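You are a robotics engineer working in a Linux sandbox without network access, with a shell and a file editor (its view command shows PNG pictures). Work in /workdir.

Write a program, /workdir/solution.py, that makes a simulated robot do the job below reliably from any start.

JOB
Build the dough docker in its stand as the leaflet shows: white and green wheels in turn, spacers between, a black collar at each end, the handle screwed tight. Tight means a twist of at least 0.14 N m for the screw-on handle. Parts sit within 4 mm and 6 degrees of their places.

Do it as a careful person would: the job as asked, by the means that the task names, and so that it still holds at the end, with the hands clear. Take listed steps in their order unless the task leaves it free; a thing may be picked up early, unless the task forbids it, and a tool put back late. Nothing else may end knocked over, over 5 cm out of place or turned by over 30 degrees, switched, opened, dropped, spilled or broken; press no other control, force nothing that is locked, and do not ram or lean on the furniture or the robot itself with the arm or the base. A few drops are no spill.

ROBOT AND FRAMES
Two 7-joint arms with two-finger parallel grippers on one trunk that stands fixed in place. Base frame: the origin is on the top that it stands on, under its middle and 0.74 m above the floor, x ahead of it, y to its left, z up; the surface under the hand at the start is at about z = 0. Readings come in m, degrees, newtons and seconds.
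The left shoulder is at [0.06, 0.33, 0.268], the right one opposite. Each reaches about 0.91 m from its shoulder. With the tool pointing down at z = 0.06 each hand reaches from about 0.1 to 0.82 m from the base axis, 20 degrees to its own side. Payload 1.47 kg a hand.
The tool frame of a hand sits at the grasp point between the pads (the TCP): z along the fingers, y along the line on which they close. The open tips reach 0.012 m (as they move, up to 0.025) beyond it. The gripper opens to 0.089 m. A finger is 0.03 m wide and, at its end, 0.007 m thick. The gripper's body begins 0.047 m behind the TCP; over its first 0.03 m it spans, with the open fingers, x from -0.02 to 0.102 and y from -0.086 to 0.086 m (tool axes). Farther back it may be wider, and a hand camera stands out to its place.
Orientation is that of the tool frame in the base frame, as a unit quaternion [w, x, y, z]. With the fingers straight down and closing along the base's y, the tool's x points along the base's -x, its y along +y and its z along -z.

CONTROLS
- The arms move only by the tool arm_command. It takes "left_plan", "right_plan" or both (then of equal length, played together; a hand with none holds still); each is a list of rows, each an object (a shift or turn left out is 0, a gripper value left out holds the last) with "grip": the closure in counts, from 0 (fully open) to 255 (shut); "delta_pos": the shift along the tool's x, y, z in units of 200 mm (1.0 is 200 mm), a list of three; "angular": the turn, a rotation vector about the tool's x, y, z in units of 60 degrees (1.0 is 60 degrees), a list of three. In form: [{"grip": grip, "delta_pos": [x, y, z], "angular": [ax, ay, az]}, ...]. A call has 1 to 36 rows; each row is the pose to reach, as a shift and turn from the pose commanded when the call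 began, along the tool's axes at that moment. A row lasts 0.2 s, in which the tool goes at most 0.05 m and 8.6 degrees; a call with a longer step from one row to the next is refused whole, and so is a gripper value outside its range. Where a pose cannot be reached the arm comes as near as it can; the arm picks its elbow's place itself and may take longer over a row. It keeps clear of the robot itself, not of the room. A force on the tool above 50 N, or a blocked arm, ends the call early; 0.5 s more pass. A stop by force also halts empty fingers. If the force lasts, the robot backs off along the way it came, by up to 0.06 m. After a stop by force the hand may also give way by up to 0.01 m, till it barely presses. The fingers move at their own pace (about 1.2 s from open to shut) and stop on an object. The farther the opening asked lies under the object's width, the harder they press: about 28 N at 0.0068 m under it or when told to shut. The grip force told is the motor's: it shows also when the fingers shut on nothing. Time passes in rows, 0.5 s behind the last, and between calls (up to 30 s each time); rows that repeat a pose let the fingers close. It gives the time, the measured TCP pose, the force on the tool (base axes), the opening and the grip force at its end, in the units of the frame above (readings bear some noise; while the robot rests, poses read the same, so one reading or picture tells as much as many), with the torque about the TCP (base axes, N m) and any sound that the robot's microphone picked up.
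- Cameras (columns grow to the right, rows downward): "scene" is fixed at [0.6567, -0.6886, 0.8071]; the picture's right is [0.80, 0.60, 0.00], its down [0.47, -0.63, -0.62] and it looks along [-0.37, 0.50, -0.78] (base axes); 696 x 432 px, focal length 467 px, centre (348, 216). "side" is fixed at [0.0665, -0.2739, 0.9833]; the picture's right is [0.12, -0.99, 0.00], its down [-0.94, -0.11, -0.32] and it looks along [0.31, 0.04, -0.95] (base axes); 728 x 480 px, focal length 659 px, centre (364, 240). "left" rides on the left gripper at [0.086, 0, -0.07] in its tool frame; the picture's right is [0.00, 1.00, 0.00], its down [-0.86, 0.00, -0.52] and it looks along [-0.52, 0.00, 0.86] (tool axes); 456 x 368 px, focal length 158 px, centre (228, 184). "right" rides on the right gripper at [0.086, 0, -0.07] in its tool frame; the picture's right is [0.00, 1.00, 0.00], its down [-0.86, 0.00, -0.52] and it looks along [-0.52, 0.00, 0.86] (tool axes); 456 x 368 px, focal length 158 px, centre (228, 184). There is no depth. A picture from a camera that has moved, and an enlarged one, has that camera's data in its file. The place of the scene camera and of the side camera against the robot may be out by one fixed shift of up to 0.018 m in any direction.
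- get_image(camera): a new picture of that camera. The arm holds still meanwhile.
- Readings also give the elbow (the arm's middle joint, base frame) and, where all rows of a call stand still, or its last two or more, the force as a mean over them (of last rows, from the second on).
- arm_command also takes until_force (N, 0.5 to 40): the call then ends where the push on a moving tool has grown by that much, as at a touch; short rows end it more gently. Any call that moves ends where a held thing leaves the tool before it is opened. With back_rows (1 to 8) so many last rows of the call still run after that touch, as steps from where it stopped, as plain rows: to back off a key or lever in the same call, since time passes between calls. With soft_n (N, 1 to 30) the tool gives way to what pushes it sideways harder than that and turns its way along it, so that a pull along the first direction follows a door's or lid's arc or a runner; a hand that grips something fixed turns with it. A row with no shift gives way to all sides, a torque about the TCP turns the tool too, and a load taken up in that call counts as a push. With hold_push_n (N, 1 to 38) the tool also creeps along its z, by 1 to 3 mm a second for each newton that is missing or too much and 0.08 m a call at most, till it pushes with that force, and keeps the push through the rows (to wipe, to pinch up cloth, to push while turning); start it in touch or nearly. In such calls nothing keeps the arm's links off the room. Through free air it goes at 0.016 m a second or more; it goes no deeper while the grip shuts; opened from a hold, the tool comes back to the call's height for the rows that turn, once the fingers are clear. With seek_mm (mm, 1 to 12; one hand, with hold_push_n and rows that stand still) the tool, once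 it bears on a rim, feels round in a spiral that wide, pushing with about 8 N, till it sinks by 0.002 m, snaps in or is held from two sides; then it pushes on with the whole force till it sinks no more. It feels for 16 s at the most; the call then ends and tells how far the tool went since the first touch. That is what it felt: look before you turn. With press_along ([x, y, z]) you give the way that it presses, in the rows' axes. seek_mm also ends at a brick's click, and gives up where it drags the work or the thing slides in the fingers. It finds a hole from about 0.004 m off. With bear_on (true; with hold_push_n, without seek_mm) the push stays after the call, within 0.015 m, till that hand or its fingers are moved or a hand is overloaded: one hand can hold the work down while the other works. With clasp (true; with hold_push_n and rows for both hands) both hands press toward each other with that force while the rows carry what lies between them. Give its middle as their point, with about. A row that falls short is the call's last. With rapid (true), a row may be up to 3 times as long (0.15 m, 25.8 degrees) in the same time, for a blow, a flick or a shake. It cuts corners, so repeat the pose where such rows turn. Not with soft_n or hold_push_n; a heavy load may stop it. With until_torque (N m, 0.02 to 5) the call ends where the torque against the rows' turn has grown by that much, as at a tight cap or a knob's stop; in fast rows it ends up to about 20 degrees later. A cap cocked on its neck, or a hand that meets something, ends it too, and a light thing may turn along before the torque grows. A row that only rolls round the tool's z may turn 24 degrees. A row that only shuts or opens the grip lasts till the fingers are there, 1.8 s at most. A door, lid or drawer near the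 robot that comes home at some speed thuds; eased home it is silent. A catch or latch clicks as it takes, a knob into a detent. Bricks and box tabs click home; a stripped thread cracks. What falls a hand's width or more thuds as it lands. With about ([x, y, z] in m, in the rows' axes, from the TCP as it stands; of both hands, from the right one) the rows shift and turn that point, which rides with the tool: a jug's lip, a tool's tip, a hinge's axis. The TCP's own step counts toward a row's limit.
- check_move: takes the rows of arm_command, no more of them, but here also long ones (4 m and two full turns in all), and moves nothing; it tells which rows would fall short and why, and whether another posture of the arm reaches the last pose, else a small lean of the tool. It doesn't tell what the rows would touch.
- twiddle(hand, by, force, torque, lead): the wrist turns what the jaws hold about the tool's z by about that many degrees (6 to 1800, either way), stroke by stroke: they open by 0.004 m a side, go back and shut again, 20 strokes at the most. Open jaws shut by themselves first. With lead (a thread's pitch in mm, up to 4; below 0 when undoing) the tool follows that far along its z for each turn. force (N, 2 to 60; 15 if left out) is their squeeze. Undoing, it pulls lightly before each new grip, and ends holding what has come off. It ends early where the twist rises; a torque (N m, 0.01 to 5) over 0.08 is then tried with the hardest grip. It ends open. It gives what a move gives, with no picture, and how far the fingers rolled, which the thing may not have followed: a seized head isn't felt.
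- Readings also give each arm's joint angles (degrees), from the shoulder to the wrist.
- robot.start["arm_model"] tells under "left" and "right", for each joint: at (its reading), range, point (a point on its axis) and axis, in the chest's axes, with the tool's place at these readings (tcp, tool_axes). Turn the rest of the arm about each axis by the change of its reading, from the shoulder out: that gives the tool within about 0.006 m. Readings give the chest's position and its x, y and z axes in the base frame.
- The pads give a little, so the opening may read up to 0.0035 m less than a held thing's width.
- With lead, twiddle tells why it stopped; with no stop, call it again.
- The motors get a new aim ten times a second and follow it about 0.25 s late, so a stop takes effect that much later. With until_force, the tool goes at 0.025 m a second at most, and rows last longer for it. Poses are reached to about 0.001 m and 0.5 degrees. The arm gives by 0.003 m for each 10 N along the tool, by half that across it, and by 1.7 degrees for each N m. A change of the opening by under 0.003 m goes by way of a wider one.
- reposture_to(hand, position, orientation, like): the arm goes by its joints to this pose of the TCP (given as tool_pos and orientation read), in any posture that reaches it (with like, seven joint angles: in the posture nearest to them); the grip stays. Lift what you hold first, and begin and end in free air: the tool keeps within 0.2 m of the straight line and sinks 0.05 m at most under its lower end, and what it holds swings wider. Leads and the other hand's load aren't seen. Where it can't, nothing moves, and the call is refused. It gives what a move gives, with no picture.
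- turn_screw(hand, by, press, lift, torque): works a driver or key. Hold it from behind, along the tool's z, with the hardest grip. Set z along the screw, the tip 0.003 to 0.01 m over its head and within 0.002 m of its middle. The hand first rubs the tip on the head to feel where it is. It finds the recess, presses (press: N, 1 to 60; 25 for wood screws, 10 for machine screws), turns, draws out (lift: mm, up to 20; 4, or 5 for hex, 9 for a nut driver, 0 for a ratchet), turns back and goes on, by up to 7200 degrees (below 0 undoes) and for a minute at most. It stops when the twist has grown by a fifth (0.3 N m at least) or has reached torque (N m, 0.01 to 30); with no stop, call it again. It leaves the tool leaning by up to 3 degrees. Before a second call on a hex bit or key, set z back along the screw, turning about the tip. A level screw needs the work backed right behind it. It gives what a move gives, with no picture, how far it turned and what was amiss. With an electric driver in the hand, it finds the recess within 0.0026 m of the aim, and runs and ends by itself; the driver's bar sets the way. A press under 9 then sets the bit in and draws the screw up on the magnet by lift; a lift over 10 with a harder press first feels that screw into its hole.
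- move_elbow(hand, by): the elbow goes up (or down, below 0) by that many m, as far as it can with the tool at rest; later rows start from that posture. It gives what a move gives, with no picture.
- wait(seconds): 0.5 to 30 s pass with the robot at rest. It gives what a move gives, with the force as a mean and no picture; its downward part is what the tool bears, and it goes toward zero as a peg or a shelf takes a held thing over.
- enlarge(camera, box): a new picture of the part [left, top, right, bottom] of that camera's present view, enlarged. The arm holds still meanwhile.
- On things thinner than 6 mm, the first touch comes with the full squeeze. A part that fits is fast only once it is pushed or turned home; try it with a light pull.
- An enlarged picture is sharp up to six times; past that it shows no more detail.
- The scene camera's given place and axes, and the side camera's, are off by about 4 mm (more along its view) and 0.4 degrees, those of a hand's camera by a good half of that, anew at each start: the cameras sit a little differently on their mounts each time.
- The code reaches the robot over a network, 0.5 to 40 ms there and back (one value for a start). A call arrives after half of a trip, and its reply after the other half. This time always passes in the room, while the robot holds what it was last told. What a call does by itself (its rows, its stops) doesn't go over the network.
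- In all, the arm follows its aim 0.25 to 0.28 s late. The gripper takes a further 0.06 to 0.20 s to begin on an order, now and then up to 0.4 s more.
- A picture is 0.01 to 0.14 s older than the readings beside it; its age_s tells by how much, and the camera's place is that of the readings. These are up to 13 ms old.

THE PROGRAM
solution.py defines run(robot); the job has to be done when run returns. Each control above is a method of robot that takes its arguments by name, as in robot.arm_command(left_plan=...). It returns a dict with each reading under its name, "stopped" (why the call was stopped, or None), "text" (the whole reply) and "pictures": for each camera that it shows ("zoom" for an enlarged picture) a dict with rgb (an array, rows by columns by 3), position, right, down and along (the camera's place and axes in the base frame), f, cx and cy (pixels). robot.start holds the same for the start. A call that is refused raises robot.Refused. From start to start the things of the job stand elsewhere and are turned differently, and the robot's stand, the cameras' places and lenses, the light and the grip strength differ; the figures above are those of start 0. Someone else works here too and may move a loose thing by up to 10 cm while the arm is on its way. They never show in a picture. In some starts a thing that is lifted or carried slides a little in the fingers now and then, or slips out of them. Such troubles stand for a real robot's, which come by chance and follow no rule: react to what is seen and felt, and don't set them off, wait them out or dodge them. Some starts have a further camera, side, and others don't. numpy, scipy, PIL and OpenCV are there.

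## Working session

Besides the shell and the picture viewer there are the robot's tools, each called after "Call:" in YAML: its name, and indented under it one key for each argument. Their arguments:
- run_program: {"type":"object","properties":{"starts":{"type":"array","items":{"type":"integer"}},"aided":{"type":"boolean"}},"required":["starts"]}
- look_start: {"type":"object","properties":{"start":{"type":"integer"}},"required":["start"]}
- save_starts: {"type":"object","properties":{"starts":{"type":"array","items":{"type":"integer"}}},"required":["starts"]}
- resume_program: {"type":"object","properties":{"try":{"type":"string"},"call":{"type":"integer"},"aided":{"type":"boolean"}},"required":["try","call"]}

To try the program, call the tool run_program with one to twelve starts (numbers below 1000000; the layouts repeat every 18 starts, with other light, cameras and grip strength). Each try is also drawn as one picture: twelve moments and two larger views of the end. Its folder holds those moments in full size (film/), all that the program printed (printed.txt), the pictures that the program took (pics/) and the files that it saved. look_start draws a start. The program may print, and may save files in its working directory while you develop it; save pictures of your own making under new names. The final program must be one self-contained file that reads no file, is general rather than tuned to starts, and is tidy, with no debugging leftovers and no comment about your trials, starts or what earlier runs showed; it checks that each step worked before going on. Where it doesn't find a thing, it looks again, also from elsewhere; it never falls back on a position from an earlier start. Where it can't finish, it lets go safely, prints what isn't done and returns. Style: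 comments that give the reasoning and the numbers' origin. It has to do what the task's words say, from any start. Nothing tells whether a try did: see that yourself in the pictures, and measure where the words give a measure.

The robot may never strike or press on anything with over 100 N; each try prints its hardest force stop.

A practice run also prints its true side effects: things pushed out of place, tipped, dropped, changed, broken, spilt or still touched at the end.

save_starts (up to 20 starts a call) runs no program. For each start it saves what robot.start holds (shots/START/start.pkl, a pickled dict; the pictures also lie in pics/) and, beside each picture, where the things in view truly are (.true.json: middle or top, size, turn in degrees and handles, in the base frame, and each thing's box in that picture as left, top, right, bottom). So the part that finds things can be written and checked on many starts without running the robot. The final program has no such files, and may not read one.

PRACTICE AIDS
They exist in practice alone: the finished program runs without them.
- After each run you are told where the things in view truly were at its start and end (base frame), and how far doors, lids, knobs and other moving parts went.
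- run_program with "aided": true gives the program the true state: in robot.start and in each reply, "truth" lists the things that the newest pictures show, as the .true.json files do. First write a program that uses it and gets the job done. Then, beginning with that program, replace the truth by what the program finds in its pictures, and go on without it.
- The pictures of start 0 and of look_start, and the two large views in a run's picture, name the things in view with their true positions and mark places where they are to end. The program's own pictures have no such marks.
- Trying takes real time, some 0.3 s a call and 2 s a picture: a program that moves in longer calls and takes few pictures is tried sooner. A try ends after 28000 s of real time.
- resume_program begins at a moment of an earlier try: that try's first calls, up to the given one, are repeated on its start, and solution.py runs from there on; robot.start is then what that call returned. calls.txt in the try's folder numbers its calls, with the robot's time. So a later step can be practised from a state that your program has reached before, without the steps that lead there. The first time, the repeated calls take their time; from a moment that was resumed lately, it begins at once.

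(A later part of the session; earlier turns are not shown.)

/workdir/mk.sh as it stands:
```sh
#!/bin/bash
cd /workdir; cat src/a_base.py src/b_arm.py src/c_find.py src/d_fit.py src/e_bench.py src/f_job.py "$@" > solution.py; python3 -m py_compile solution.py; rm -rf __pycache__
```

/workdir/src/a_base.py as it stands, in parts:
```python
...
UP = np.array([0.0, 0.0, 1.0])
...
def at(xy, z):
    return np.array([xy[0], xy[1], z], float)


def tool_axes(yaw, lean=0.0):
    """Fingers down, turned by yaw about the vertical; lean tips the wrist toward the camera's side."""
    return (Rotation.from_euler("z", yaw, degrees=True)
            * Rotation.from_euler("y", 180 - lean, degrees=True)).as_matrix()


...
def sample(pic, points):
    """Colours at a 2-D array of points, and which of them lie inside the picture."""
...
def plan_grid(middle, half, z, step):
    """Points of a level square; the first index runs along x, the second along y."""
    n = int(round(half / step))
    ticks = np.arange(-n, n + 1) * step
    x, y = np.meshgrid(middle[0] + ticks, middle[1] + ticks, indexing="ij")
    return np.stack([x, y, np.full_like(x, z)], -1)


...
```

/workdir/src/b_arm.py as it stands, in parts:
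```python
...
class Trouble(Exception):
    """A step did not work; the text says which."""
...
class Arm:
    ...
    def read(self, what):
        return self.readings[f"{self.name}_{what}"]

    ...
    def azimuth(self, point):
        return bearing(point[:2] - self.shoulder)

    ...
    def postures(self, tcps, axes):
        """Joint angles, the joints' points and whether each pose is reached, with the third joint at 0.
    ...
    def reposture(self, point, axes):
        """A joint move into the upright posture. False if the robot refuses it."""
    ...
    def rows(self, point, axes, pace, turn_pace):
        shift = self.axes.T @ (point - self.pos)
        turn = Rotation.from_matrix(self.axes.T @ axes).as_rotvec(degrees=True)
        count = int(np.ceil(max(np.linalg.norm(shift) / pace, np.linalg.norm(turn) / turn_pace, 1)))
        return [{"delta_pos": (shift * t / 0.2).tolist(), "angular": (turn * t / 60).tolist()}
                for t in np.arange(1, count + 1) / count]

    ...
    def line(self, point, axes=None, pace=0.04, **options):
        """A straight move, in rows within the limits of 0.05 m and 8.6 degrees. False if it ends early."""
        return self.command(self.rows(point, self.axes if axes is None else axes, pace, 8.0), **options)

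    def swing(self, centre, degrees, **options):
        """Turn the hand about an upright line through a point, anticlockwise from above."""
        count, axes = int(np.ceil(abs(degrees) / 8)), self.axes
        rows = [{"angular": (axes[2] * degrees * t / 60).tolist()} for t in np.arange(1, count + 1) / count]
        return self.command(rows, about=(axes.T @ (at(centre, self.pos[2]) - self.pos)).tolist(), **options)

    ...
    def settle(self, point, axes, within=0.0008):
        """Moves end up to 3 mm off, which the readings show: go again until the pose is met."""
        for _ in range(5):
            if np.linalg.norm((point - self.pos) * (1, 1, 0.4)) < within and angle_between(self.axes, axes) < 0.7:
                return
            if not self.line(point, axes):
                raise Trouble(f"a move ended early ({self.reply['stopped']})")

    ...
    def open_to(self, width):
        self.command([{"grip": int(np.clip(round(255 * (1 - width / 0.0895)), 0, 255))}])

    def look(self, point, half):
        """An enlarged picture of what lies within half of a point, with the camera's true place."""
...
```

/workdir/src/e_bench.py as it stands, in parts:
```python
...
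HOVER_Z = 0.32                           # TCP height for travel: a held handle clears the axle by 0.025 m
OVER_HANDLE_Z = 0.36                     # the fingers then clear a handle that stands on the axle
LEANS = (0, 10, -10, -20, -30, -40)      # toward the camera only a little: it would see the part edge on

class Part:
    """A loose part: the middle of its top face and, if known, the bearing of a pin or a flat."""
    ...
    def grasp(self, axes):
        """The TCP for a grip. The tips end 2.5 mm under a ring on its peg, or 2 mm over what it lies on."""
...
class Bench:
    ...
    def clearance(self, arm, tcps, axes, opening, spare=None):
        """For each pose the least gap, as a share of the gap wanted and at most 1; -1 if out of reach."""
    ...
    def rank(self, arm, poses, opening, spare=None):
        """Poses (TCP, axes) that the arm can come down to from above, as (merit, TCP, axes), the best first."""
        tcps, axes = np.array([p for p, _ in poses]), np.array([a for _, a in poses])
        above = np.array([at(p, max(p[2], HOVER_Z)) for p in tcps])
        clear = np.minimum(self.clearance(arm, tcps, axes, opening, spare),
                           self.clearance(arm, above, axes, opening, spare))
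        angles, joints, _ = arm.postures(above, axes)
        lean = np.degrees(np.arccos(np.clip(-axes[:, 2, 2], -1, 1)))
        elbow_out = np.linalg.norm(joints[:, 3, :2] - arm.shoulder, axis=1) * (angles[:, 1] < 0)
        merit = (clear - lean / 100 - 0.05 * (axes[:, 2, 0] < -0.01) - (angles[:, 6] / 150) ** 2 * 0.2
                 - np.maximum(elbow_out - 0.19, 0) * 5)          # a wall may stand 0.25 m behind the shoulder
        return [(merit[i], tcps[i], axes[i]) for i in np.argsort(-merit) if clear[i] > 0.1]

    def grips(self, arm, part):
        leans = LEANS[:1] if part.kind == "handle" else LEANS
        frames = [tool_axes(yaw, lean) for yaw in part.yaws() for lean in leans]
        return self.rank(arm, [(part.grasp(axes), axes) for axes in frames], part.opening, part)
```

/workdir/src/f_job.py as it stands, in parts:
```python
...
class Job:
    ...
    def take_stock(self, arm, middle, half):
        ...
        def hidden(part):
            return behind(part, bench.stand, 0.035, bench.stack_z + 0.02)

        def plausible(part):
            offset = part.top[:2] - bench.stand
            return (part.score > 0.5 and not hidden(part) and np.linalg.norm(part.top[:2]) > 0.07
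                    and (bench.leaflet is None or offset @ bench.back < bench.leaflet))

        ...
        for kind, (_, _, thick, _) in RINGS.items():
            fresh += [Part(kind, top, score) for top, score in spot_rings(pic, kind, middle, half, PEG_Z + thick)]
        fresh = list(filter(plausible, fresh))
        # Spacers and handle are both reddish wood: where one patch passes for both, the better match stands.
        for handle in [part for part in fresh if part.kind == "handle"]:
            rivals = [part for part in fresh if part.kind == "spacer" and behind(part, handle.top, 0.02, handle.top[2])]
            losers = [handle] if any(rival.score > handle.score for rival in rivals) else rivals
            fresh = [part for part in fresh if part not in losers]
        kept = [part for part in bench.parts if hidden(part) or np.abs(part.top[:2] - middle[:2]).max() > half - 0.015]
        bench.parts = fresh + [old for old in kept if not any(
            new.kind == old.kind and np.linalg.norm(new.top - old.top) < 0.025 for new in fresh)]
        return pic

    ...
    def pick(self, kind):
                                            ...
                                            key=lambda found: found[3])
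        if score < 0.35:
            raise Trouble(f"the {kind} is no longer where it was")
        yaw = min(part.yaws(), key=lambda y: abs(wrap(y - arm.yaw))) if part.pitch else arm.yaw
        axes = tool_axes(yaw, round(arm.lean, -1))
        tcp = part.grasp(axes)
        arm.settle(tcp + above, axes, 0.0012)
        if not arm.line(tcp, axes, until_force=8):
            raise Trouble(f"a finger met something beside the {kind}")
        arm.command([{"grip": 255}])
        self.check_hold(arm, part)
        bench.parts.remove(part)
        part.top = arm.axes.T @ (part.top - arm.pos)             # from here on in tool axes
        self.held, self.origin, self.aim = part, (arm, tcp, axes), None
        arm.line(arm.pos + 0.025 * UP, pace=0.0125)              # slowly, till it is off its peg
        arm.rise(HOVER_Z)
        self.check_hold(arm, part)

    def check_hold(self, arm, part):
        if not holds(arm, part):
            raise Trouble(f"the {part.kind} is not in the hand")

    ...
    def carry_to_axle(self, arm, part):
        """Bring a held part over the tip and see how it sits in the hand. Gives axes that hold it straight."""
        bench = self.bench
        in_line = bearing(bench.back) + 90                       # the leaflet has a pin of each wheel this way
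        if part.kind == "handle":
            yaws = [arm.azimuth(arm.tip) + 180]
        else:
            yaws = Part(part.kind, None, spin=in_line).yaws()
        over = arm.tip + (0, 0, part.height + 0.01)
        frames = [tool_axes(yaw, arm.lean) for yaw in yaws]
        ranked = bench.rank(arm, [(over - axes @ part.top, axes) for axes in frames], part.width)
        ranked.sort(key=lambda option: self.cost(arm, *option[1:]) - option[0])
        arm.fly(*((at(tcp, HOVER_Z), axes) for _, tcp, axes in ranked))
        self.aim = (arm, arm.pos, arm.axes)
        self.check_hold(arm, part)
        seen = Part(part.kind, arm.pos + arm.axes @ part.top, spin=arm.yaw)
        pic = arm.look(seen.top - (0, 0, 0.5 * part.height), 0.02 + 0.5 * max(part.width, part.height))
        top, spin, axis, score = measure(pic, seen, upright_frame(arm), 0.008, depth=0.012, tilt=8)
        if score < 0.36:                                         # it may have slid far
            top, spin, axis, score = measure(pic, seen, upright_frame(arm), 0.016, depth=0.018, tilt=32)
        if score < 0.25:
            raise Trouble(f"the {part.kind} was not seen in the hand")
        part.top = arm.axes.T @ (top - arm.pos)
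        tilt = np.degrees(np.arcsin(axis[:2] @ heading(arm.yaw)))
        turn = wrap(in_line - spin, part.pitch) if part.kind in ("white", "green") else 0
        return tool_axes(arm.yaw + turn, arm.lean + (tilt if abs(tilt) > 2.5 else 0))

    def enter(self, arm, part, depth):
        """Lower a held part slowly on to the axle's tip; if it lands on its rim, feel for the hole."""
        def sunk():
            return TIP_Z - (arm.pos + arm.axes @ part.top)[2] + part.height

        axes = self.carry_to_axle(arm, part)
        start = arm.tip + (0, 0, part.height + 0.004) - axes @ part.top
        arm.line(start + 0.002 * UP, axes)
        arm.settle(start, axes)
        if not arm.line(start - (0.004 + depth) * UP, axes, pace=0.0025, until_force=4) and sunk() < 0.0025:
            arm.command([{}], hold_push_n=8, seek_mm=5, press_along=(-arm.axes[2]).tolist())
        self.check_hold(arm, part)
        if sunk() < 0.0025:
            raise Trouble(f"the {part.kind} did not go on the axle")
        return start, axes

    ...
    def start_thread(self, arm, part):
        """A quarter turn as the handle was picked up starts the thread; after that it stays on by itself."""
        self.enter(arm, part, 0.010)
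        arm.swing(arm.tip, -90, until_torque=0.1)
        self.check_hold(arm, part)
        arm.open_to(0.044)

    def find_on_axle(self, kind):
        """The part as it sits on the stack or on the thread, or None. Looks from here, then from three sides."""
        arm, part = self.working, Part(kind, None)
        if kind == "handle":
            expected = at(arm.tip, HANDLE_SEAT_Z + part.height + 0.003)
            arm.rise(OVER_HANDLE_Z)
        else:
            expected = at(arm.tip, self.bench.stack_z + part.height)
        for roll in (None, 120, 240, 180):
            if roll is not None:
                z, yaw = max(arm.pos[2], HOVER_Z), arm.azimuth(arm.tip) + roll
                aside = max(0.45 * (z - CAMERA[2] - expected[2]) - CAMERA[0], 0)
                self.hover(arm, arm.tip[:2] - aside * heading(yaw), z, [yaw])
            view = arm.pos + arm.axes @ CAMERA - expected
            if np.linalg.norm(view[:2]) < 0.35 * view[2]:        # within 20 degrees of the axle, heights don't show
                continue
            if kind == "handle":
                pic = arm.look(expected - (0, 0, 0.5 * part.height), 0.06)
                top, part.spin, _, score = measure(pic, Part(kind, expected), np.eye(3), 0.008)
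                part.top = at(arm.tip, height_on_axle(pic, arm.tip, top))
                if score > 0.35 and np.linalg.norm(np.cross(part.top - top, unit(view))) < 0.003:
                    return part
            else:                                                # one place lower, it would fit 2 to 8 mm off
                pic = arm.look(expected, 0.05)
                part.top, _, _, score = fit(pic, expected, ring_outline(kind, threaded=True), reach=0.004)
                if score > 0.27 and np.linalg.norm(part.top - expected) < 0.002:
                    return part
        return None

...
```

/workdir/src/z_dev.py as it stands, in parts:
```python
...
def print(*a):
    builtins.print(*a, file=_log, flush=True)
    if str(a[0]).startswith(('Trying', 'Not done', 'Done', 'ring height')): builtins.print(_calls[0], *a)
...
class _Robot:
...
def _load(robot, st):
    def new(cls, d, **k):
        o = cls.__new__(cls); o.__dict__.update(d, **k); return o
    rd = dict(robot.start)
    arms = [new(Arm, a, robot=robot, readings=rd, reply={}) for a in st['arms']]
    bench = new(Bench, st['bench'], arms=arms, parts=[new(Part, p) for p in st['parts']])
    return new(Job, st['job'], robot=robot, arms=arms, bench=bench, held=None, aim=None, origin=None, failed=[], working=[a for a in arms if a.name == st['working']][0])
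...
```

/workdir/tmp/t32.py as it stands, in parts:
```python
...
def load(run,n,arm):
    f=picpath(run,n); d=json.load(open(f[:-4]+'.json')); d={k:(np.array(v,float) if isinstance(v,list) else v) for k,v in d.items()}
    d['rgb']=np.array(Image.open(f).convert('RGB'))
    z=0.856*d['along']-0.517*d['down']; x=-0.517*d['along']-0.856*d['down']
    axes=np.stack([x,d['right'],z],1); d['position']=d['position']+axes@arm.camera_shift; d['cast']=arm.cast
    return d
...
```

```bash
cd /workdir; ls runs/020_start130/*.pkl | tr '\n' ' '; echo; head -3 runs/020_start130/calls.txt; sed -n '554,568p' runs/020_start130/log.txt | cut -c1-150; grep -n "" runs/020_start130/calls.txt | sed -n '283,296p' | cut -c1-120; python3 - <<'E'
import pickle,numpy as np
np.set_printoptions(precision=3,suppress=True)
s=pickle.load(open('/workdir/shots/4/start.pkl','rb')); m=s['arm_model']['right']
print(np.array(m['point'])+s['chest position']); print(np.array(m['axis'])); print(m['at'])
E
```

```text
runs/020_start130/state_110.pkl runs/020_start130/state_131.pkl runs/020_start130/state_153.pkl runs/020_start130/state_175.pkl runs/020_start130/state_196.pkl runs/020_start130/state_20.pkl runs/020_start130/state_217.pkl runs/020_start130/state_237.pkl runs/020_start130/state_241.pkl runs/020_start130/state_262.pkl runs/020_start130/state_285.pkl runs/020_start130/state_289.pkl runs/020_start130/state_293.pkl runs/020_start130/state_297.pkl runs/020_start130/state_301.pkl runs/020_start130/state_321.pkl runs/020_start130/state_323.pkl runs/020_start130/state_330.pkl runs/020_start130/state_334.pkl runs/020_start130/state_340.pkl runs/020_start130/state_44.pkl runs/020_start130/state_64.pkl runs/020_start130/state_88.pkl 
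1 2.4 s reposture_to
2 5.2 s reposture_to
3 7.9 s reposture_to
283 arm_comma r 377.7 [0.2144, -0.0477, 0.321] F [0.0, -0.4, -0.1] T 0.01 w 0.0729  
284 reposture r 379.4 [0.2311, -0.0494, 0.3203] F [0.5, 0.3, -0.2] T 0.0 w 0.0729 [56.8, -29.3, 1.5, 129.2, 0.6, 80.2, 59.1] 
285 enlarge right pic#57
   fit [ 0.2297 -0.0488  0.195 ] d [0.4 0.7 0. ] spin 0.0 tilt 0.0 score 0.49 0.1s
   on axle [ 0.2297 -0.0488  0.195 ]
>> pick spacer
>> plan spacer
   plan right [ 0.1801 -0.3221  0.0439] roll 296 lean -40
286 reposture r 384.5 [0.18, -0.3218, 0.3199] F [0.2, -0.1, 0.3] T 0.01 w 0.0729 [-33.3, -45.9, -1.7, 141.7, 17.5, 119.7, -150.0] 
287 arm_comma r 385.8 [0.1801, -0.3218, 0.3199] F [-0.5, 0.4, -0.1] T 0.0 w 0.0397  
>> take_stock right [ 0.172 -0.308  0.029] 0.13
288 enlarge right pic#58
   stock c0.59 c0.55 s1.00 h0.89 c0.56 c0.96 w1.00 c0.58
   fit [ 0.17   -0.3066  0.029 ] d [-2.   1.4  0. ] spin 0.0 tilt 0.0 score 0.75 0.0s
>> plan spacer
283:283 377.7 s arm_command
284:284 379.4 s reposture_to
285:285 379.5 s enlarge
286:286 384.5 s reposture_to
287:287 385.8 s arm_command
288:288 385.8 s enlarge
289:289 386.3 s check_move
290:290 393.0 s reposture_to
291:291 393.7 s arm_command
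292:292 393.7 s enlarge
293:293 394.2 s check_move
294:294 395.1 s reposture_to
295:295 395.8 s arm_command
296:296 395.8 s enlarge
[[ 0.06  -0.33   0.268]
 [ 0.06  -0.33   0.268]
 [-0.051 -0.181  0.494]
 [-0.008 -0.193  0.523]
 [ 0.3   -0.334  0.614]
 [ 0.3   -0.334  0.614]
 [ 0.367 -0.37   0.517]]
[[ 0.     0.     1.   ]
 [ 0.804  0.594  0.   ]
 [-0.377  0.51   0.773]
 [ 0.467  0.826 -0.317]
 [ 0.877 -0.477  0.05 ]
 [ 0.478  0.878  0.   ]
 [ 0.     0.    -1.   ]]
[-53.53, -39.33, 29.95, 122.36, 18.48, 92.86, 151.45]
```

View /workdir/runs/020_start130/film.png

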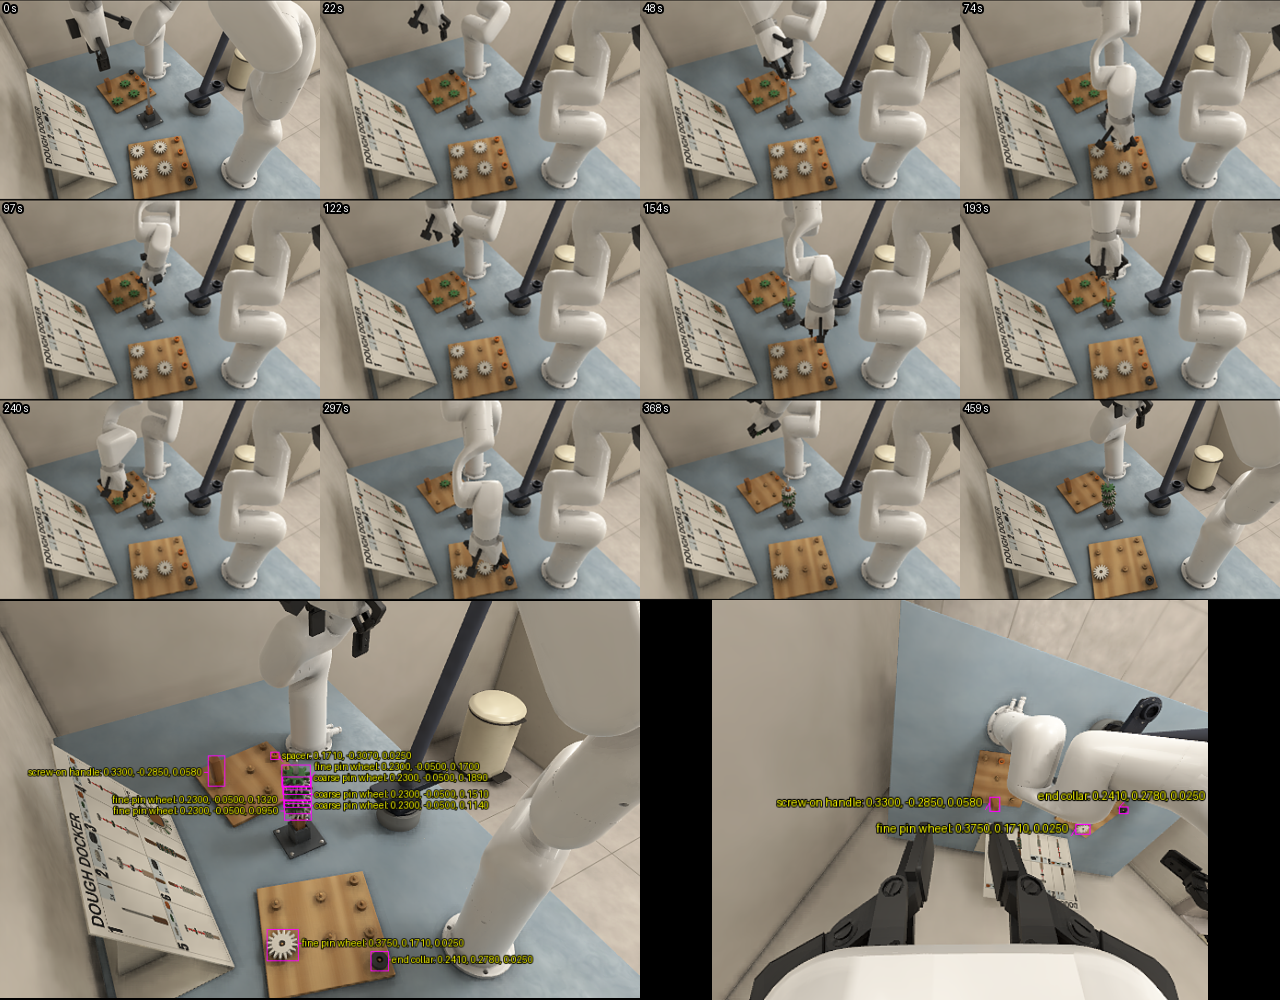

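```bash
cd /workdir; cat > src/y_probe.py <<'E'

def run(robot):
    robot = _Robot(robot)
    job = _load(robot, pickle.load(open('/workdir/runs/020_start130/state_285.pkl', 'rb')))
    part = Part('spacer', np.array([0.171, -0.307, 0.029]))
    right, left = job.arms
    right.open_to(part.opening)
    def probe(arm, leans, rolls):
        for lean in leans:
            out = []
            for roll in rolls:
                axes = tool_axes(arm.azimuth(part.top) + roll, lean); tcp = part.grasp(axes)
                cl = job.bench.clearance(arm, [tcp, at(tcp, HOVER_Z)], [axes] * 2, part.opening, job.bench.parts[[p.kind for p in job.bench.parts].index('spacer')])
                if not arm.postures([at(tcp, HOVER_Z)], [axes])[2][0]: continue
                if not arm.reposture(at(tcp, HOVER_Z), axes): out.append('%d:refused(%.1f)' % (roll, cl[1])); continue
                t = robot.check_move(**{arm.name + '_plan': arm.rows(tcp, axes, 0.02, 30)})['text']
                import re
                m = re.search(r'\(row (\d+): ([^;]*); short', t)
                out.append('%d:%s(%.1f)' % (roll, 'OK' if 'fall short' not in t else 'r' + m.group(1) + m.group(2)[-5:] + ('+' if 'another posture' in t else ''), cl[0]))
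            builtins.print(arm.name, lean, ' '.join(out))
    probe(right, (0, 10, 20, 30, 40), range(120, 241, 20))
    probe(right, (-30, -40, -50, -60), list(range(30, 106, 15)) + list(range(255, 331, 15)))
E
./mk.sh src/z_dev.py src/y_probe.py
```

```text
(no output)
```

Call:
resume_program:
  try: "runs/020_start130"
  call: 285

```text
start 130: the program ran to its end; ended at 505 s after 155 calls; force stops 0; side effects: none; picture: runs/021_start130/film.png
truly, at the start (base frame, m): end collar middle [0.178, -0.365, 0.025], turned -83.0 degrees; fine pin wheel middle [0.377, 0.171, 0.025], turned -100.0 degrees; spacer middle [0.171, -0.307, 0.025], turned -69.0 degrees; coarse pin wheel middle [0.32, -0.198, 0.025], turned -62.0 degrees; spacer middle [0.165, -0.25, 0.025], turned -55.0 degrees; fine pin wheel middle [0.351, 0.088, 0.025], turned -72.0 degrees; spacer middle [0.158, -0.192, 0.025], turned -41.0 degrees; coarse pin wheel middle [0.243, -0.295, 0.025], turned -34.0 degrees; spacer middle [0.225, 0.222, 0.025], turned -51.0 degrees; fine pin wheel middle [0.294, 0.197, 0.025], turned -44.0 degrees; spacer middle [0.208, 0.167, 0.025], turned -37.0 degrees; coarse pin wheel middle [0.233, -0.208, 0.025], turned -6.0 degrees; spacer middle [0.19, 0.112, 0.025], turned -23.0 degrees; fine pin wheel middle [0.268, 0.114, 0.025], turned -16.0 degrees; end collar middle [0.242, 0.278, 0.025], turned -9.0 degrees; screw-on handle middle [0.33, -0.285, 0.058], turned -83.0 degrees
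truly, at the end (base frame, m): end collar middle [0.23, -0.05, 0.085], turned -103.0 degrees; fine pin wheel middle [0.375, 0.171, 0.025], turned -100.0 degrees; spacer middle [0.171, -0.307, 0.025], turned -69.0 degrees; coarse pin wheel middle [0.23, -0.05, 0.151], turned -55.0 degrees; spacer middle [0.23, -0.05, 0.142], turned 37.0 degrees; fine pin wheel middle [0.23, -0.05, 0.132], turned -67.0 degrees; spacer middle [0.23, -0.051, 0.104], turned 84.0 degrees; coarse pin wheel middle [0.23, -0.05, 0.189], turned 18.0 degrees; spacer middle [0.23, -0.05, 0.179], turned -53.0 degrees; fine pin wheel middle [0.23, -0.05, 0.17], turned -50.0 degrees; spacer middle [0.23, -0.05, 0.161], turned -42.0 degrees; coarse pin wheel middle [0.23, -0.05, 0.114], turned 19.0 degrees; spacer middle [0.23, -0.05, 0.123], turned -19.0 degrees; fine pin wheel middle [0.23, -0.05, 0.095], turned -5.0 degrees; end collar middle [0.241, 0.278, 0.025], turned -9.0 degrees; screw-on handle middle [0.33, -0.285, 0.058], turned -83.0 degrees
right 0 120:r3 body(-1.0) 140:r6 body(-1.0) 160:r6 body(-1.0) 180:r6 body(-1.0) 200:r6 body(-1.0) 220:r6 body(-1.0) 240:r4 body(-1.0)
right 10 120:r6 body(-1.0) 140:r11 body+(-1.0) 160:r14lder)+(-1.0) 180:r14lder)+(-1.0) 200:r14lder)+(-1.0) 220:r13lder)+(-1.0) 240:r11 body(-1.0)
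right 20 120:r11 body(-1.0) 140:OK(-1.0) 160:OK(-1.0) 180:OK(-1.0) 200:OK(-1.0) 220:OK(-1.0) 240:r11 body+(-1.0)
right 30 120:r12 body+(-0.9) 140:OK(0.2) 160:OK(0.9) 180:OK(0.1) 200:OK(0.9) 220:OK(0.2) 240:r14 body+(-0.9)
right 40 120:r14 body+(1.0) 140:OK(1.0) 160:OK(0.8) 180:OK(-0.2) 200:OK(1.0) 220:OK(1.0) 240:OK(1.0)
right -30 30:OK(-1.0) 45:OK(-0.0) 60:r12 body(-0.9) 75:r12 body(-1.0) 90:r4 body(-1.0) 105:r3 body(-1.0) 255:refused(0.4) 270:r3 body(-1.0) 285:r10 body(-1.0) 300:r12 body(-0.9) 315:OK(-0.0) 330:OK(-1.0)
right -40 30:OK(-1.0) 45:OK(-1.0) 60:OK(-1.0) 75:r12 body(0.7) 90:r4 body(-0.9) 105:r2 body(-1.0) 255:refused(0.2) 270:r4 body(-0.9) 285:r12 body(0.7) 300:r14 body+(-1.0) 315:OK(-1.0) 330:OK(-1.0)
right -50 45:OK(-1.0) 60:OK(-1.0) 75:OK(-1.0) 90:r11 body(-1.0) 105:r3 body(-1.0) 255:refused(0.0) 270:r4 body(-1.0) 285:r12 body(-1.0) 300:OK(-1.0) 315:OK(-1.0)
right -60 45:OK(-1.0) 60:OK(-1.0) 75:OK(-1.0) 90:r11 body(-1.0) 105:r2 body(-1.0) 255:refused(-0.0) 270:r12 body(-1.0) 285:OK(-1.0) 300:OK(-1.0) 315:OK(-1.0)
```

```bash
cd /workdir; n=$(grep -n "^Trying.*met something" runs/020_start148/log.txt | cut -d: -f1); sed -n "$((n-8)),$((n))p" runs/020_start148/log.txt | cut -c1-300; python3 - <<'E'
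J='src/f_job.py'
def sub(old, new, J=J):
    s=open(J).read()
    assert s.count(old)==1, (s.count(old), old[:60])
    open(J,'w').write(s.replace(old,new))
sub("LEANS = (0, 10, -10, -20, -30, -40)      # toward the camera only a little: it would see the part edge on",
    "LEANS = range(-40, 31, 10)               # leaning farther toward the camera, it would see the part edge on", 'src/e_bench.py')
sub("leans = LEANS[:1] if part.kind","leans = [0] if part.kind", 'src/e_bench.py')
sub("merit = (clear - lean / 100 - 0.05 * (axes[:, 2, 0] < -0.01) -","merit = (clear - lean / np.where(axes[:, 2, 0] < 0, 70, 100) -", 'src/e_bench.py')
sub('''        def plausible(part):''','''        def covered(part):
            corners = plan_grid(part.top, 0.035, part.top[2], 0.035)
            return np.abs(part.top[:2] - middle[:2]).max() < half - 0.015 and sample(pic, corners)[1].all()

        def plausible(part):''')
sub("if hidden(part) or np.abs(part.top[:2] - middle[:2]).max() > half - 0.015]","if hidden(part) or not covered(part)]")
sub('''            raise Trouble(f"a finger met something beside the {kind}")
''','''            raise Trouble(f"a finger met something beside the {kind}")
        arm.settle(tcp, axes, 0.0015)
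''')
sub("pic = arm.look(seen.top - (0, 0, 0.5 * part.height), 0.02 +","pic = arm.look(seen.top - (0, 0, 0.15 * part.height), 0.02 +")
sub('''        if not arm.line(start - (0.004 + depth) * UP, axes, pace=0.0025, until_force=4) and sunk() < 0.0025:
''','''        if not arm.line(start - (0.004 + depth) * UP, axes, pace=0.0025, until_force=4) and sunk() < 0.0035:
''')
sub('''        self.enter(arm, part, 0.010)
        arm.swing(arm.tip, -90, until_torque=0.1)
        self.check_hold(arm, part)
''','''        self.enter(arm, part, 0.011)
        arm.swing(arm.tip, -90, until_torque=0.1)
        if arm.line(arm.pos + 0.005 * UP, pace=0.001, until_force=4):
            raise Trouble("the handle comes off at a light pull")
        self.check_hold(arm, part)
''')
sub('''            if np.linalg.norm(view[:2]) < 0.35 * view[2]:        # within 20 degrees of the axle, heights don't show
''','''            if not 0.35 * view[2] < np.linalg.norm(view[:2]) < 2 * view[2]:     # too steep a view shows no heights
''')
E
./mk.sh src/z_dev.py; cd tmp; python3 t25.py | cut -c1-330
```

```text
   stock c0.60 c0.57 s1.00 h0.87 c0.86 w1.00 c0.58
   fit [ 0.1722 -0.3064  0.029 ] d [-0.2  1.2  0. ] spin 0.0 tilt 0.0 score 0.75 0.0s
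>> plan spacer
   plan right [ 0.1804 -0.3205  0.0439] roll 295 lean -40
345 check_move every row is in reach
346 arm_comma r 461.8 [0.1808, -0.3189, 0.1364] F [-0.5, 1.0, 0.0] T -0.04 w 0.0401  
347 arm_comma r 464.0 [0.1806, -0.3207, 0.095] F [-0.1, 0.3, 0.1] T -0.04 w 0.0401  ["right hand out of reach, approached as far as the arm can: row 2 (row 2: the arm would meet the robot's body; short by 0.016 m and 0.0 degrees)"]
!! TROUBLE pick the hand met something on its way down to the spacer
Trying again: the hand met something on its way down to the spacer.
0 0.03
1 0.03
2 0.04
3 0.03
4 0.04 collar r0.13 lean30 m0.57 J4 170 J7 8; spacer r0.14 lean30 m0.57 J4 170 J7 -11; spacer r0.12 lean30 m0.56 J4 171 J7 -5; green r0.18 lean-40 m0.46 J4 172 J7 156;
5 0.07 collar r0.25 lean-30 m0.60 J4 169 J7 -138;
6 0.01
7 0.07
8 0.07 collar r0.15 lean30 m0.57 J4 170 J7 -17; spacer r0.15 lean30 m0.57 J4 168 J7 -12; spacer r0.14 lean30 m0.57 J4 169 J7 -9;
9 0.08 white r0.36 lean-40 m0.35 J4 132 J7 -152;
10 0.09 white r0.51 lean-40 m0.46 J4 131 J7 -138; white r0.55 lean-40 m0.12 J4 121 J7 -139;
11 0.04
12 0.03
13 0.02 spacer r0.15 lean30 m0.57 J4 169 J7 -14;
14 0.03
15 0.05 spacer r0.16 lean30 m0.57 J4 171 J7 -20; spacer r0.15 lean30 m0.57 J4 169 J7 -12; spacer r0.15 lean30 m0.57 J4 170 J7 -15;
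16 0.05
17 0.07 spacer r0.16 lean30 m0.57 J4 171 J7 20;
```

```bash
cd /workdir; ls; wc -l src/*.py solution.py; cat mk.sh
```

```text
mk.sh
pics
runs
shots
solution.py
src
src_018
start0
tmp
    99 src/a_base.py
   204 src/b_arm.py
   126 src/c_find.py
   141 src/d_fit.py
   111 src/e_bench.py
   486 src/f_job.py
    24 src/x_collect.py
    22 src/y_probe.py
    64 src/z_dev.py
  1231 solution.py
  2508 total
#!/bin/bash
cd /workdir; cat src/a_base.py src/b_arm.py src/c_find.py src/d_fit.py src/e_bench.py src/f_job.py "$@" > solution.py; python3 -m py_compile solution.py; rm -rf __pycache__
```

```bash
cd /workdir; cat src/a_base.py src/b_arm.py
```

```text
from contextlib import suppress

import cv2
import numpy as np
from scipy.optimize import least_squares
from scipy.spatial.transform import Rotation

UP = np.array([0.0, 0.0, 1.0])


def unit(v):
    return np.asarray(v, float) / np.linalg.norm(v)


def heading(deg):
    return np.array([np.cos(np.radians(deg)), np.sin(np.radians(deg))])


def bearing(v):
    return float(np.degrees(np.arctan2(v[1], v[0])))


def wrap(deg, period=360.0):
    return (deg + period / 2) % period - period / 2


def at(xy, z):
    return np.array([xy[0], xy[1], z], float)


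def tool_axes(yaw, lean=0.0):
    """Fingers down, turned by yaw about the vertical; lean tips the wrist toward the camera's side."""
    return (Rotation.from_euler("z", yaw, degrees=True)
            * Rotation.from_euler("y", 180 - lean, degrees=True)).as_matrix()


def project(pic, points):
    """Pixels (array indices) of points in the base frame."""
    q = np.asarray(points, float) - pic["position"]
    depth = np.maximum(q @ pic["along"], 1e-3)
    return np.stack([pic["cx"] - 0.5 + pic["f"] * (q @ pic["right"]) / depth,
                     pic["cy"] - 0.5 + pic["f"] * (q @ pic["down"]) / depth], -1)


def sight(pic, uv):
    """Unit direction from the camera through a pixel."""
    return unit(pic["along"] + pic["right"] * (uv[0] + 0.5 - pic["cx"]) / pic["f"]
                + pic["down"] * (uv[1] + 0.5 - pic["cy"]) / pic["f"])


def sample(pic, points):
    """Colours at a 2-D array of points, and which of them lie inside the picture."""
    uv = project(pic, points).astype(np.float32)
    rows, cols = pic["rgb"].shape[:2]
    seen = (uv[..., 0] >= 0) & (uv[..., 0] <= cols - 1) & (uv[..., 1] >= 0) & (uv[..., 1] <= rows - 1)
    rgb = cv2.remap(pic["rgb"].astype(np.float32), uv[..., 0], uv[..., 1], cv2.INTER_LINEAR,
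                    borderMode=cv2.BORDER_REPLICATE)
    return rgb, seen


def plan_grid(middle, half, z, step):
    """Points of a level square; the first index runs along x, the second along y."""
    n = int(round(half / step))
    ticks = np.arange(-n, n + 1) * step
    x, y = np.meshgrid(middle[0] + ticks, middle[1] + ticks, indexing="ij")
    return np.stack([x, y, np.full_like(x, z)], -1)


def ring_mean(image, inner, outer, step):
    """Mean of a plan image over a ring round each of its points."""
    n = int(np.ceil(outer / step))
    r = np.hypot(*np.mgrid[-n:n + 1, -n:n + 1]) * step
    kernel = ((r >= inner) & (r <= outer)).astype(np.float32)
    return cv2.filter2D(image.astype(np.float32), -1, kernel / kernel.sum(), borderType=cv2.BORDER_CONSTANT)


def chroma(rgb):
    """log(R/G), log(G/B) and log brightness: the first two don't depend on the exposure."""
    log = np.log(rgb + 4.0)
    return log[..., 0] - log[..., 1], log[..., 1] - log[..., 2], np.log(rgb.mean(-1) + 4.0)


def find_boards(pictures):
    """Middles of the two wooden boards, by the votes of all the pictures."""
    step = 0.005
    grid = plan_grid((0.4, 0.0), 0.8, 0.012, step)
    votes = np.zeros(grid.shape[:2], np.float32)
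    for pic in pictures:
        rgb, seen = sample(pic, grid)
        red, yellow, _ = chroma(rgb)
        votes += seen & (yellow > 0.27) & (red < 0.45)
    cover = ring_mean(np.minimum(votes, 2), 0, 0.11, step)
    boards = []
    for _ in range(2):
        i = np.unravel_index(cover.argmax(), cover.shape)
        if cover[i] > 0.2:
            boards.append(grid[i][:2])
        cover[np.linalg.norm(grid - grid[i], axis=-1) < 0.23] = 0
    return boards


# ---------------------------------------------------------------- one arm and its camera

CAMERA = (0.086, 0, -0.07)               # in tool axes


class Trouble(Exception):
    """A step did not work; the text says which."""


def rotation(quaternion):
    w, x, y, z = quaternion
    return Rotation.from_quat([x, y, z, w]).as_matrix()


def angle_between(axes, other):
    return float(np.degrees(Rotation.from_matrix(axes.T @ other).magnitude()))


def finger_length(opening):
    """How far the tips reach past the TCP: 0.012 m when open, up to 0.025 as the links swing in."""
    return float(np.interp(opening, [0.02, 0.04, 0.055, 0.075, 0.089], [0.0245, 0.0232, 0.021, 0.0165, 0.012]))


class Arm:
    """Moves count from the measured pose, so each one also takes out what the last one was off by."""

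    def __init__(self, robot, name, readings):
        self.robot, self.name, self.readings = robot, name, readings
        model = readings["arm_model"][name]
        chest = np.array(readings["chest position"])
        self.zero, self.limits = np.array(model["at"]), np.array(model["range"])
        self.points = chest + np.vstack([model["point"], model["tcp"]])
        self.directions = np.vstack([model["axis"], self.axes.T])
        self.shoulder = self.points[0, :2]
        pic = readings["pictures"][name]
        self.lens = {"f": pic["f"], "cx": pic["cx"], "cy": pic["cy"], "size": pic["rgb"].shape[1::-1]}
        self.camera_shift = np.zeros(3)       # the camera's true place less its told one, in tool axes
        self.tip = None                       # the axle's tip as this arm measures it
        self.cast = np.zeros(2)
        self.parked = False
        self.reply = {}

    def read(self, what):
        return self.readings[f"{self.name}_{what}"]

    def note(self, reply):
        self.readings.update(reply)
        self.reply = reply

    @property
    def pos(self):
        return np.array(self.read("tool_pos"))

    @property
    def axes(self):
        return rotation(self.read("orientation"))

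    @property
    def yaw(self):
        return bearing(self.axes[:, 1]) - 90

    @property
    def lean(self):
        return float(np.degrees(np.arcsin(-self.axes[2, 0])))

    def azimuth(self, point):
        return bearing(point[:2] - self.shoulder)

    def radius(self, point):
        return float(np.linalg.norm(point[:2] - self.shoulder))

    def links(self, angles):
        """For many postures: the seven joints' points and the TCP; their axes and the tool's three."""
        points = np.tile(self.points, (len(angles), 1, 1))
        directions = np.tile(self.directions, (len(angles), 1, 1))
        for j in range(7):
            turn = Rotation.from_rotvec(directions[:, j] * np.radians(angles[:, j:j + 1] - self.zero[j]))
            turn = turn.as_matrix().transpose(0, 2, 1)
            points[:, j + 1:] = points[:, j:j + 1] + (points[:, j + 1:] - points[:, j:j + 1]) @ turn
            directions[:, j + 1:] = directions[:, j + 1:] @ turn
        return points, directions

    def postures(self, tcps, axes):
        """Joint angles, the joints' points and whether each pose is reached, with the third joint at 0.

        That keeps the elbow upright over the shoulder; left alone it drifts out toward pole and walls.
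        """
        tcps, axes = np.array(tcps), np.array(axes)
        sign = np.sign(self.directions[0, 2])
        azimuth = np.array([self.azimuth(p) for p in tcps])
        roll = (np.degrees(np.arctan2(axes[:, 1, 1], axes[:, 0, 1])) - 90 - azimuth) % 360
        angles = np.tile([0.0, -10, 0, 125, 0, 60, 0], (len(tcps), 1))
        angles[:, 0], angles[:, 6] = sign * azimuth, sign * (180 - roll)
        for _ in range(14):                                        # damped Newton steps
            points, directions = self.links(angles)
            twist = Rotation.from_matrix(axes @ directions[:, 7:]).as_rotvec()
            error = np.hstack([tcps - points[:, 7], 0.2 * twist])
            rates = np.dstack([np.cross(directions[:, :7], points[:, 7:] - points[:, :7]), 0.2 * directions[:, :7]])
            rates[:, 2] = 0
            step = rates @ np.linalg.solve(rates.transpose(0, 2, 1) @ rates + 1e-4 * np.eye(6), error[..., None])
            angles += np.clip(np.degrees(step[..., 0]), -25, 25)
        within = ((angles > self.limits[:, 0] + 3) & (angles < self.limits[:, 1] - 3)).all(1)
        bent = angles[:, 3] > 38                                   # the arm is straight at 23 degrees
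        within &= np.abs(angles[:, 6]) < 168
        return angles, points, within & bent & (np.linalg.norm(error, axis=1) < 0.001)

    def reposture(self, point, axes):
        """A joint move into the upright posture. False if the robot refuses it."""
        angles, _, reached = self.postures([point], [axes])
        if not reached[0]:
            return False
        x, y, z, w = Rotation.from_matrix(axes).as_quat()
        try:
            self.note(self.robot.reposture_to(hand=self.name, position=list(map(float, point)),
                                              orientation=[w, x, y, z], like=angles[0].tolist()))
        except self.robot.Refused:
            return False
        if self.reply["stopped"]:
            raise Trouble(f"a move ended early ({self.reply['stopped']})")
        return np.linalg.norm(self.pos - point) < 0.015 and angle_between(self.axes, axes) < 5

    def fly(self, *poses):
        """Go through free air to the first of some poses (TCP, axes) that the robot finds a way to."""
        def glide(point, axes):
            return self.can_reach(point, axes) and self.line(point, axes)

        if any(self.reposture(*pose) for pose in poses[:12]):
            return
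        # Joint moves want more room from the pole than straight ones, and a leaning wrist can't pass its own arm.
        for point, axes in poses[:4]:
            halfway, upright = (self.pos + point) / 2, tool_axes(bearing(axes[:, 1]) - 90)
            if not self.reposture(halfway, upright) and glide(halfway, self.axes):
                self.reposture(halfway, upright)
            if self.reposture(point, axes) or glide(point, axes):
                return
        raise Trouble("the arm finds no way to where it has to go")

    def rows(self, point, axes, pace, turn_pace):
        shift = self.axes.T @ (point - self.pos)
        turn = Rotation.from_matrix(self.axes.T @ axes).as_rotvec(degrees=True)
        count = int(np.ceil(max(np.linalg.norm(shift) / pace, np.linalg.norm(turn) / turn_pace, 1)))
        return [{"delta_pos": (shift * t / 0.2).tolist(), "angular": (turn * t / 60).tolist()}
                for t in np.arange(1, count + 1) / count]

    def command(self, rows, **options):
        self.note(self.robot.arm_command(**{f"{self.name}_plan": rows}, **options))
        return not self.reply["stopped"] and "out of reach" not in self.reply["text"]

    def line(self, point, axes=None, pace=0.04, **options):
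        """A straight move, in rows within the limits of 0.05 m and 8.6 degrees. False if it ends early."""
        return self.command(self.rows(point, self.axes if axes is None else axes, pace, 8.0), **options)

    def swing(self, centre, degrees, **options):
        """Turn the hand about an upright line through a point, anticlockwise from above."""
        count, axes = int(np.ceil(abs(degrees) / 8)), self.axes
        rows = [{"angular": (axes[2] * degrees * t / 60).tolist()} for t in np.arange(1, count + 1) / count]
        return self.command(rows, about=(axes.T @ (at(centre, self.pos[2]) - self.pos)).tolist(), **options)

    def roll(self, degrees, pace, **options):
        """Turn the upright hand about its own axis, anticlockwise from above."""
        count = max(int(np.ceil(abs(degrees) / pace)), 1)
        return self.command([{"angular": [0, 0, -degrees * t / 60]} for t in np.arange(1, count + 1) / count], **options)

    def can_reach(self, point, axes):
        rows = self.rows(point, axes, 0.08, 30.0)
        return "fall short" not in self.robot.check_move(**{f"{self.name}_plan": rows})["text"]

    def settle(self, point, axes, within=0.0008):
        """Moves end up to 3 mm off, which the readings show: go again until the pose is met."""
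        for _ in range(5):
            if np.linalg.norm((point - self.pos) * (1, 1, 0.4)) < within and angle_between(self.axes, axes) < 0.7:
                return
            if not self.line(point, axes):
                raise Trouble(f"a move ended early ({self.reply['stopped']})")

    def fold(self, azimuth):
        """Stand high over the arm's own foot; hand and elbow then keep within 0.24 m of it, short of any wall."""
        side = 90 if (self.yaw - self.azimuth(self.pos)) % 360 < 180 else 270
        return at(self.shoulder + 0.16 * heading(azimuth), 0.56), tool_axes(azimuth + side)

    def rise(self, z):
        if self.pos[2] < z - 0.005:
            self.line(at(self.pos, z))

    def open_to(self, width):
        self.command([{"grip": int(np.clip(round(255 * (1 - width / 0.0895)), 0, 255))}])

    def look(self, point, half):
        """An enlarged picture of what lies within half of a point, with the camera's true place."""
        axes = self.axes
        camera = {"position": self.pos + axes @ CAMERA, "right": axes[:, 1],
                  "down": axes @ (-0.856, 0, -0.517), "along": axes @ (-0.517, 0, 0.856), **self.lens}
        uv = project(camera, [point + at(half * heading(a), 0) for a in range(0, 360, 30)])
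        size = np.array(self.lens["size"])
        low = np.clip(np.floor(uv.min(0)), 0, size - 24)
        high = np.clip(np.ceil(uv.max(0)), low + 24, size)
        pic = dict(self.robot.enlarge(camera=self.name, box=[int(v) for v in (*low, *high)])["pictures"]["zoom"])
        for key in ("position", "right", "down", "along"):
            pic[key] = np.array(pic[key], float)
        pic["position"] = pic["position"] + axes @ self.camera_shift
        pic["cast"] = self.cast
        return pic
```

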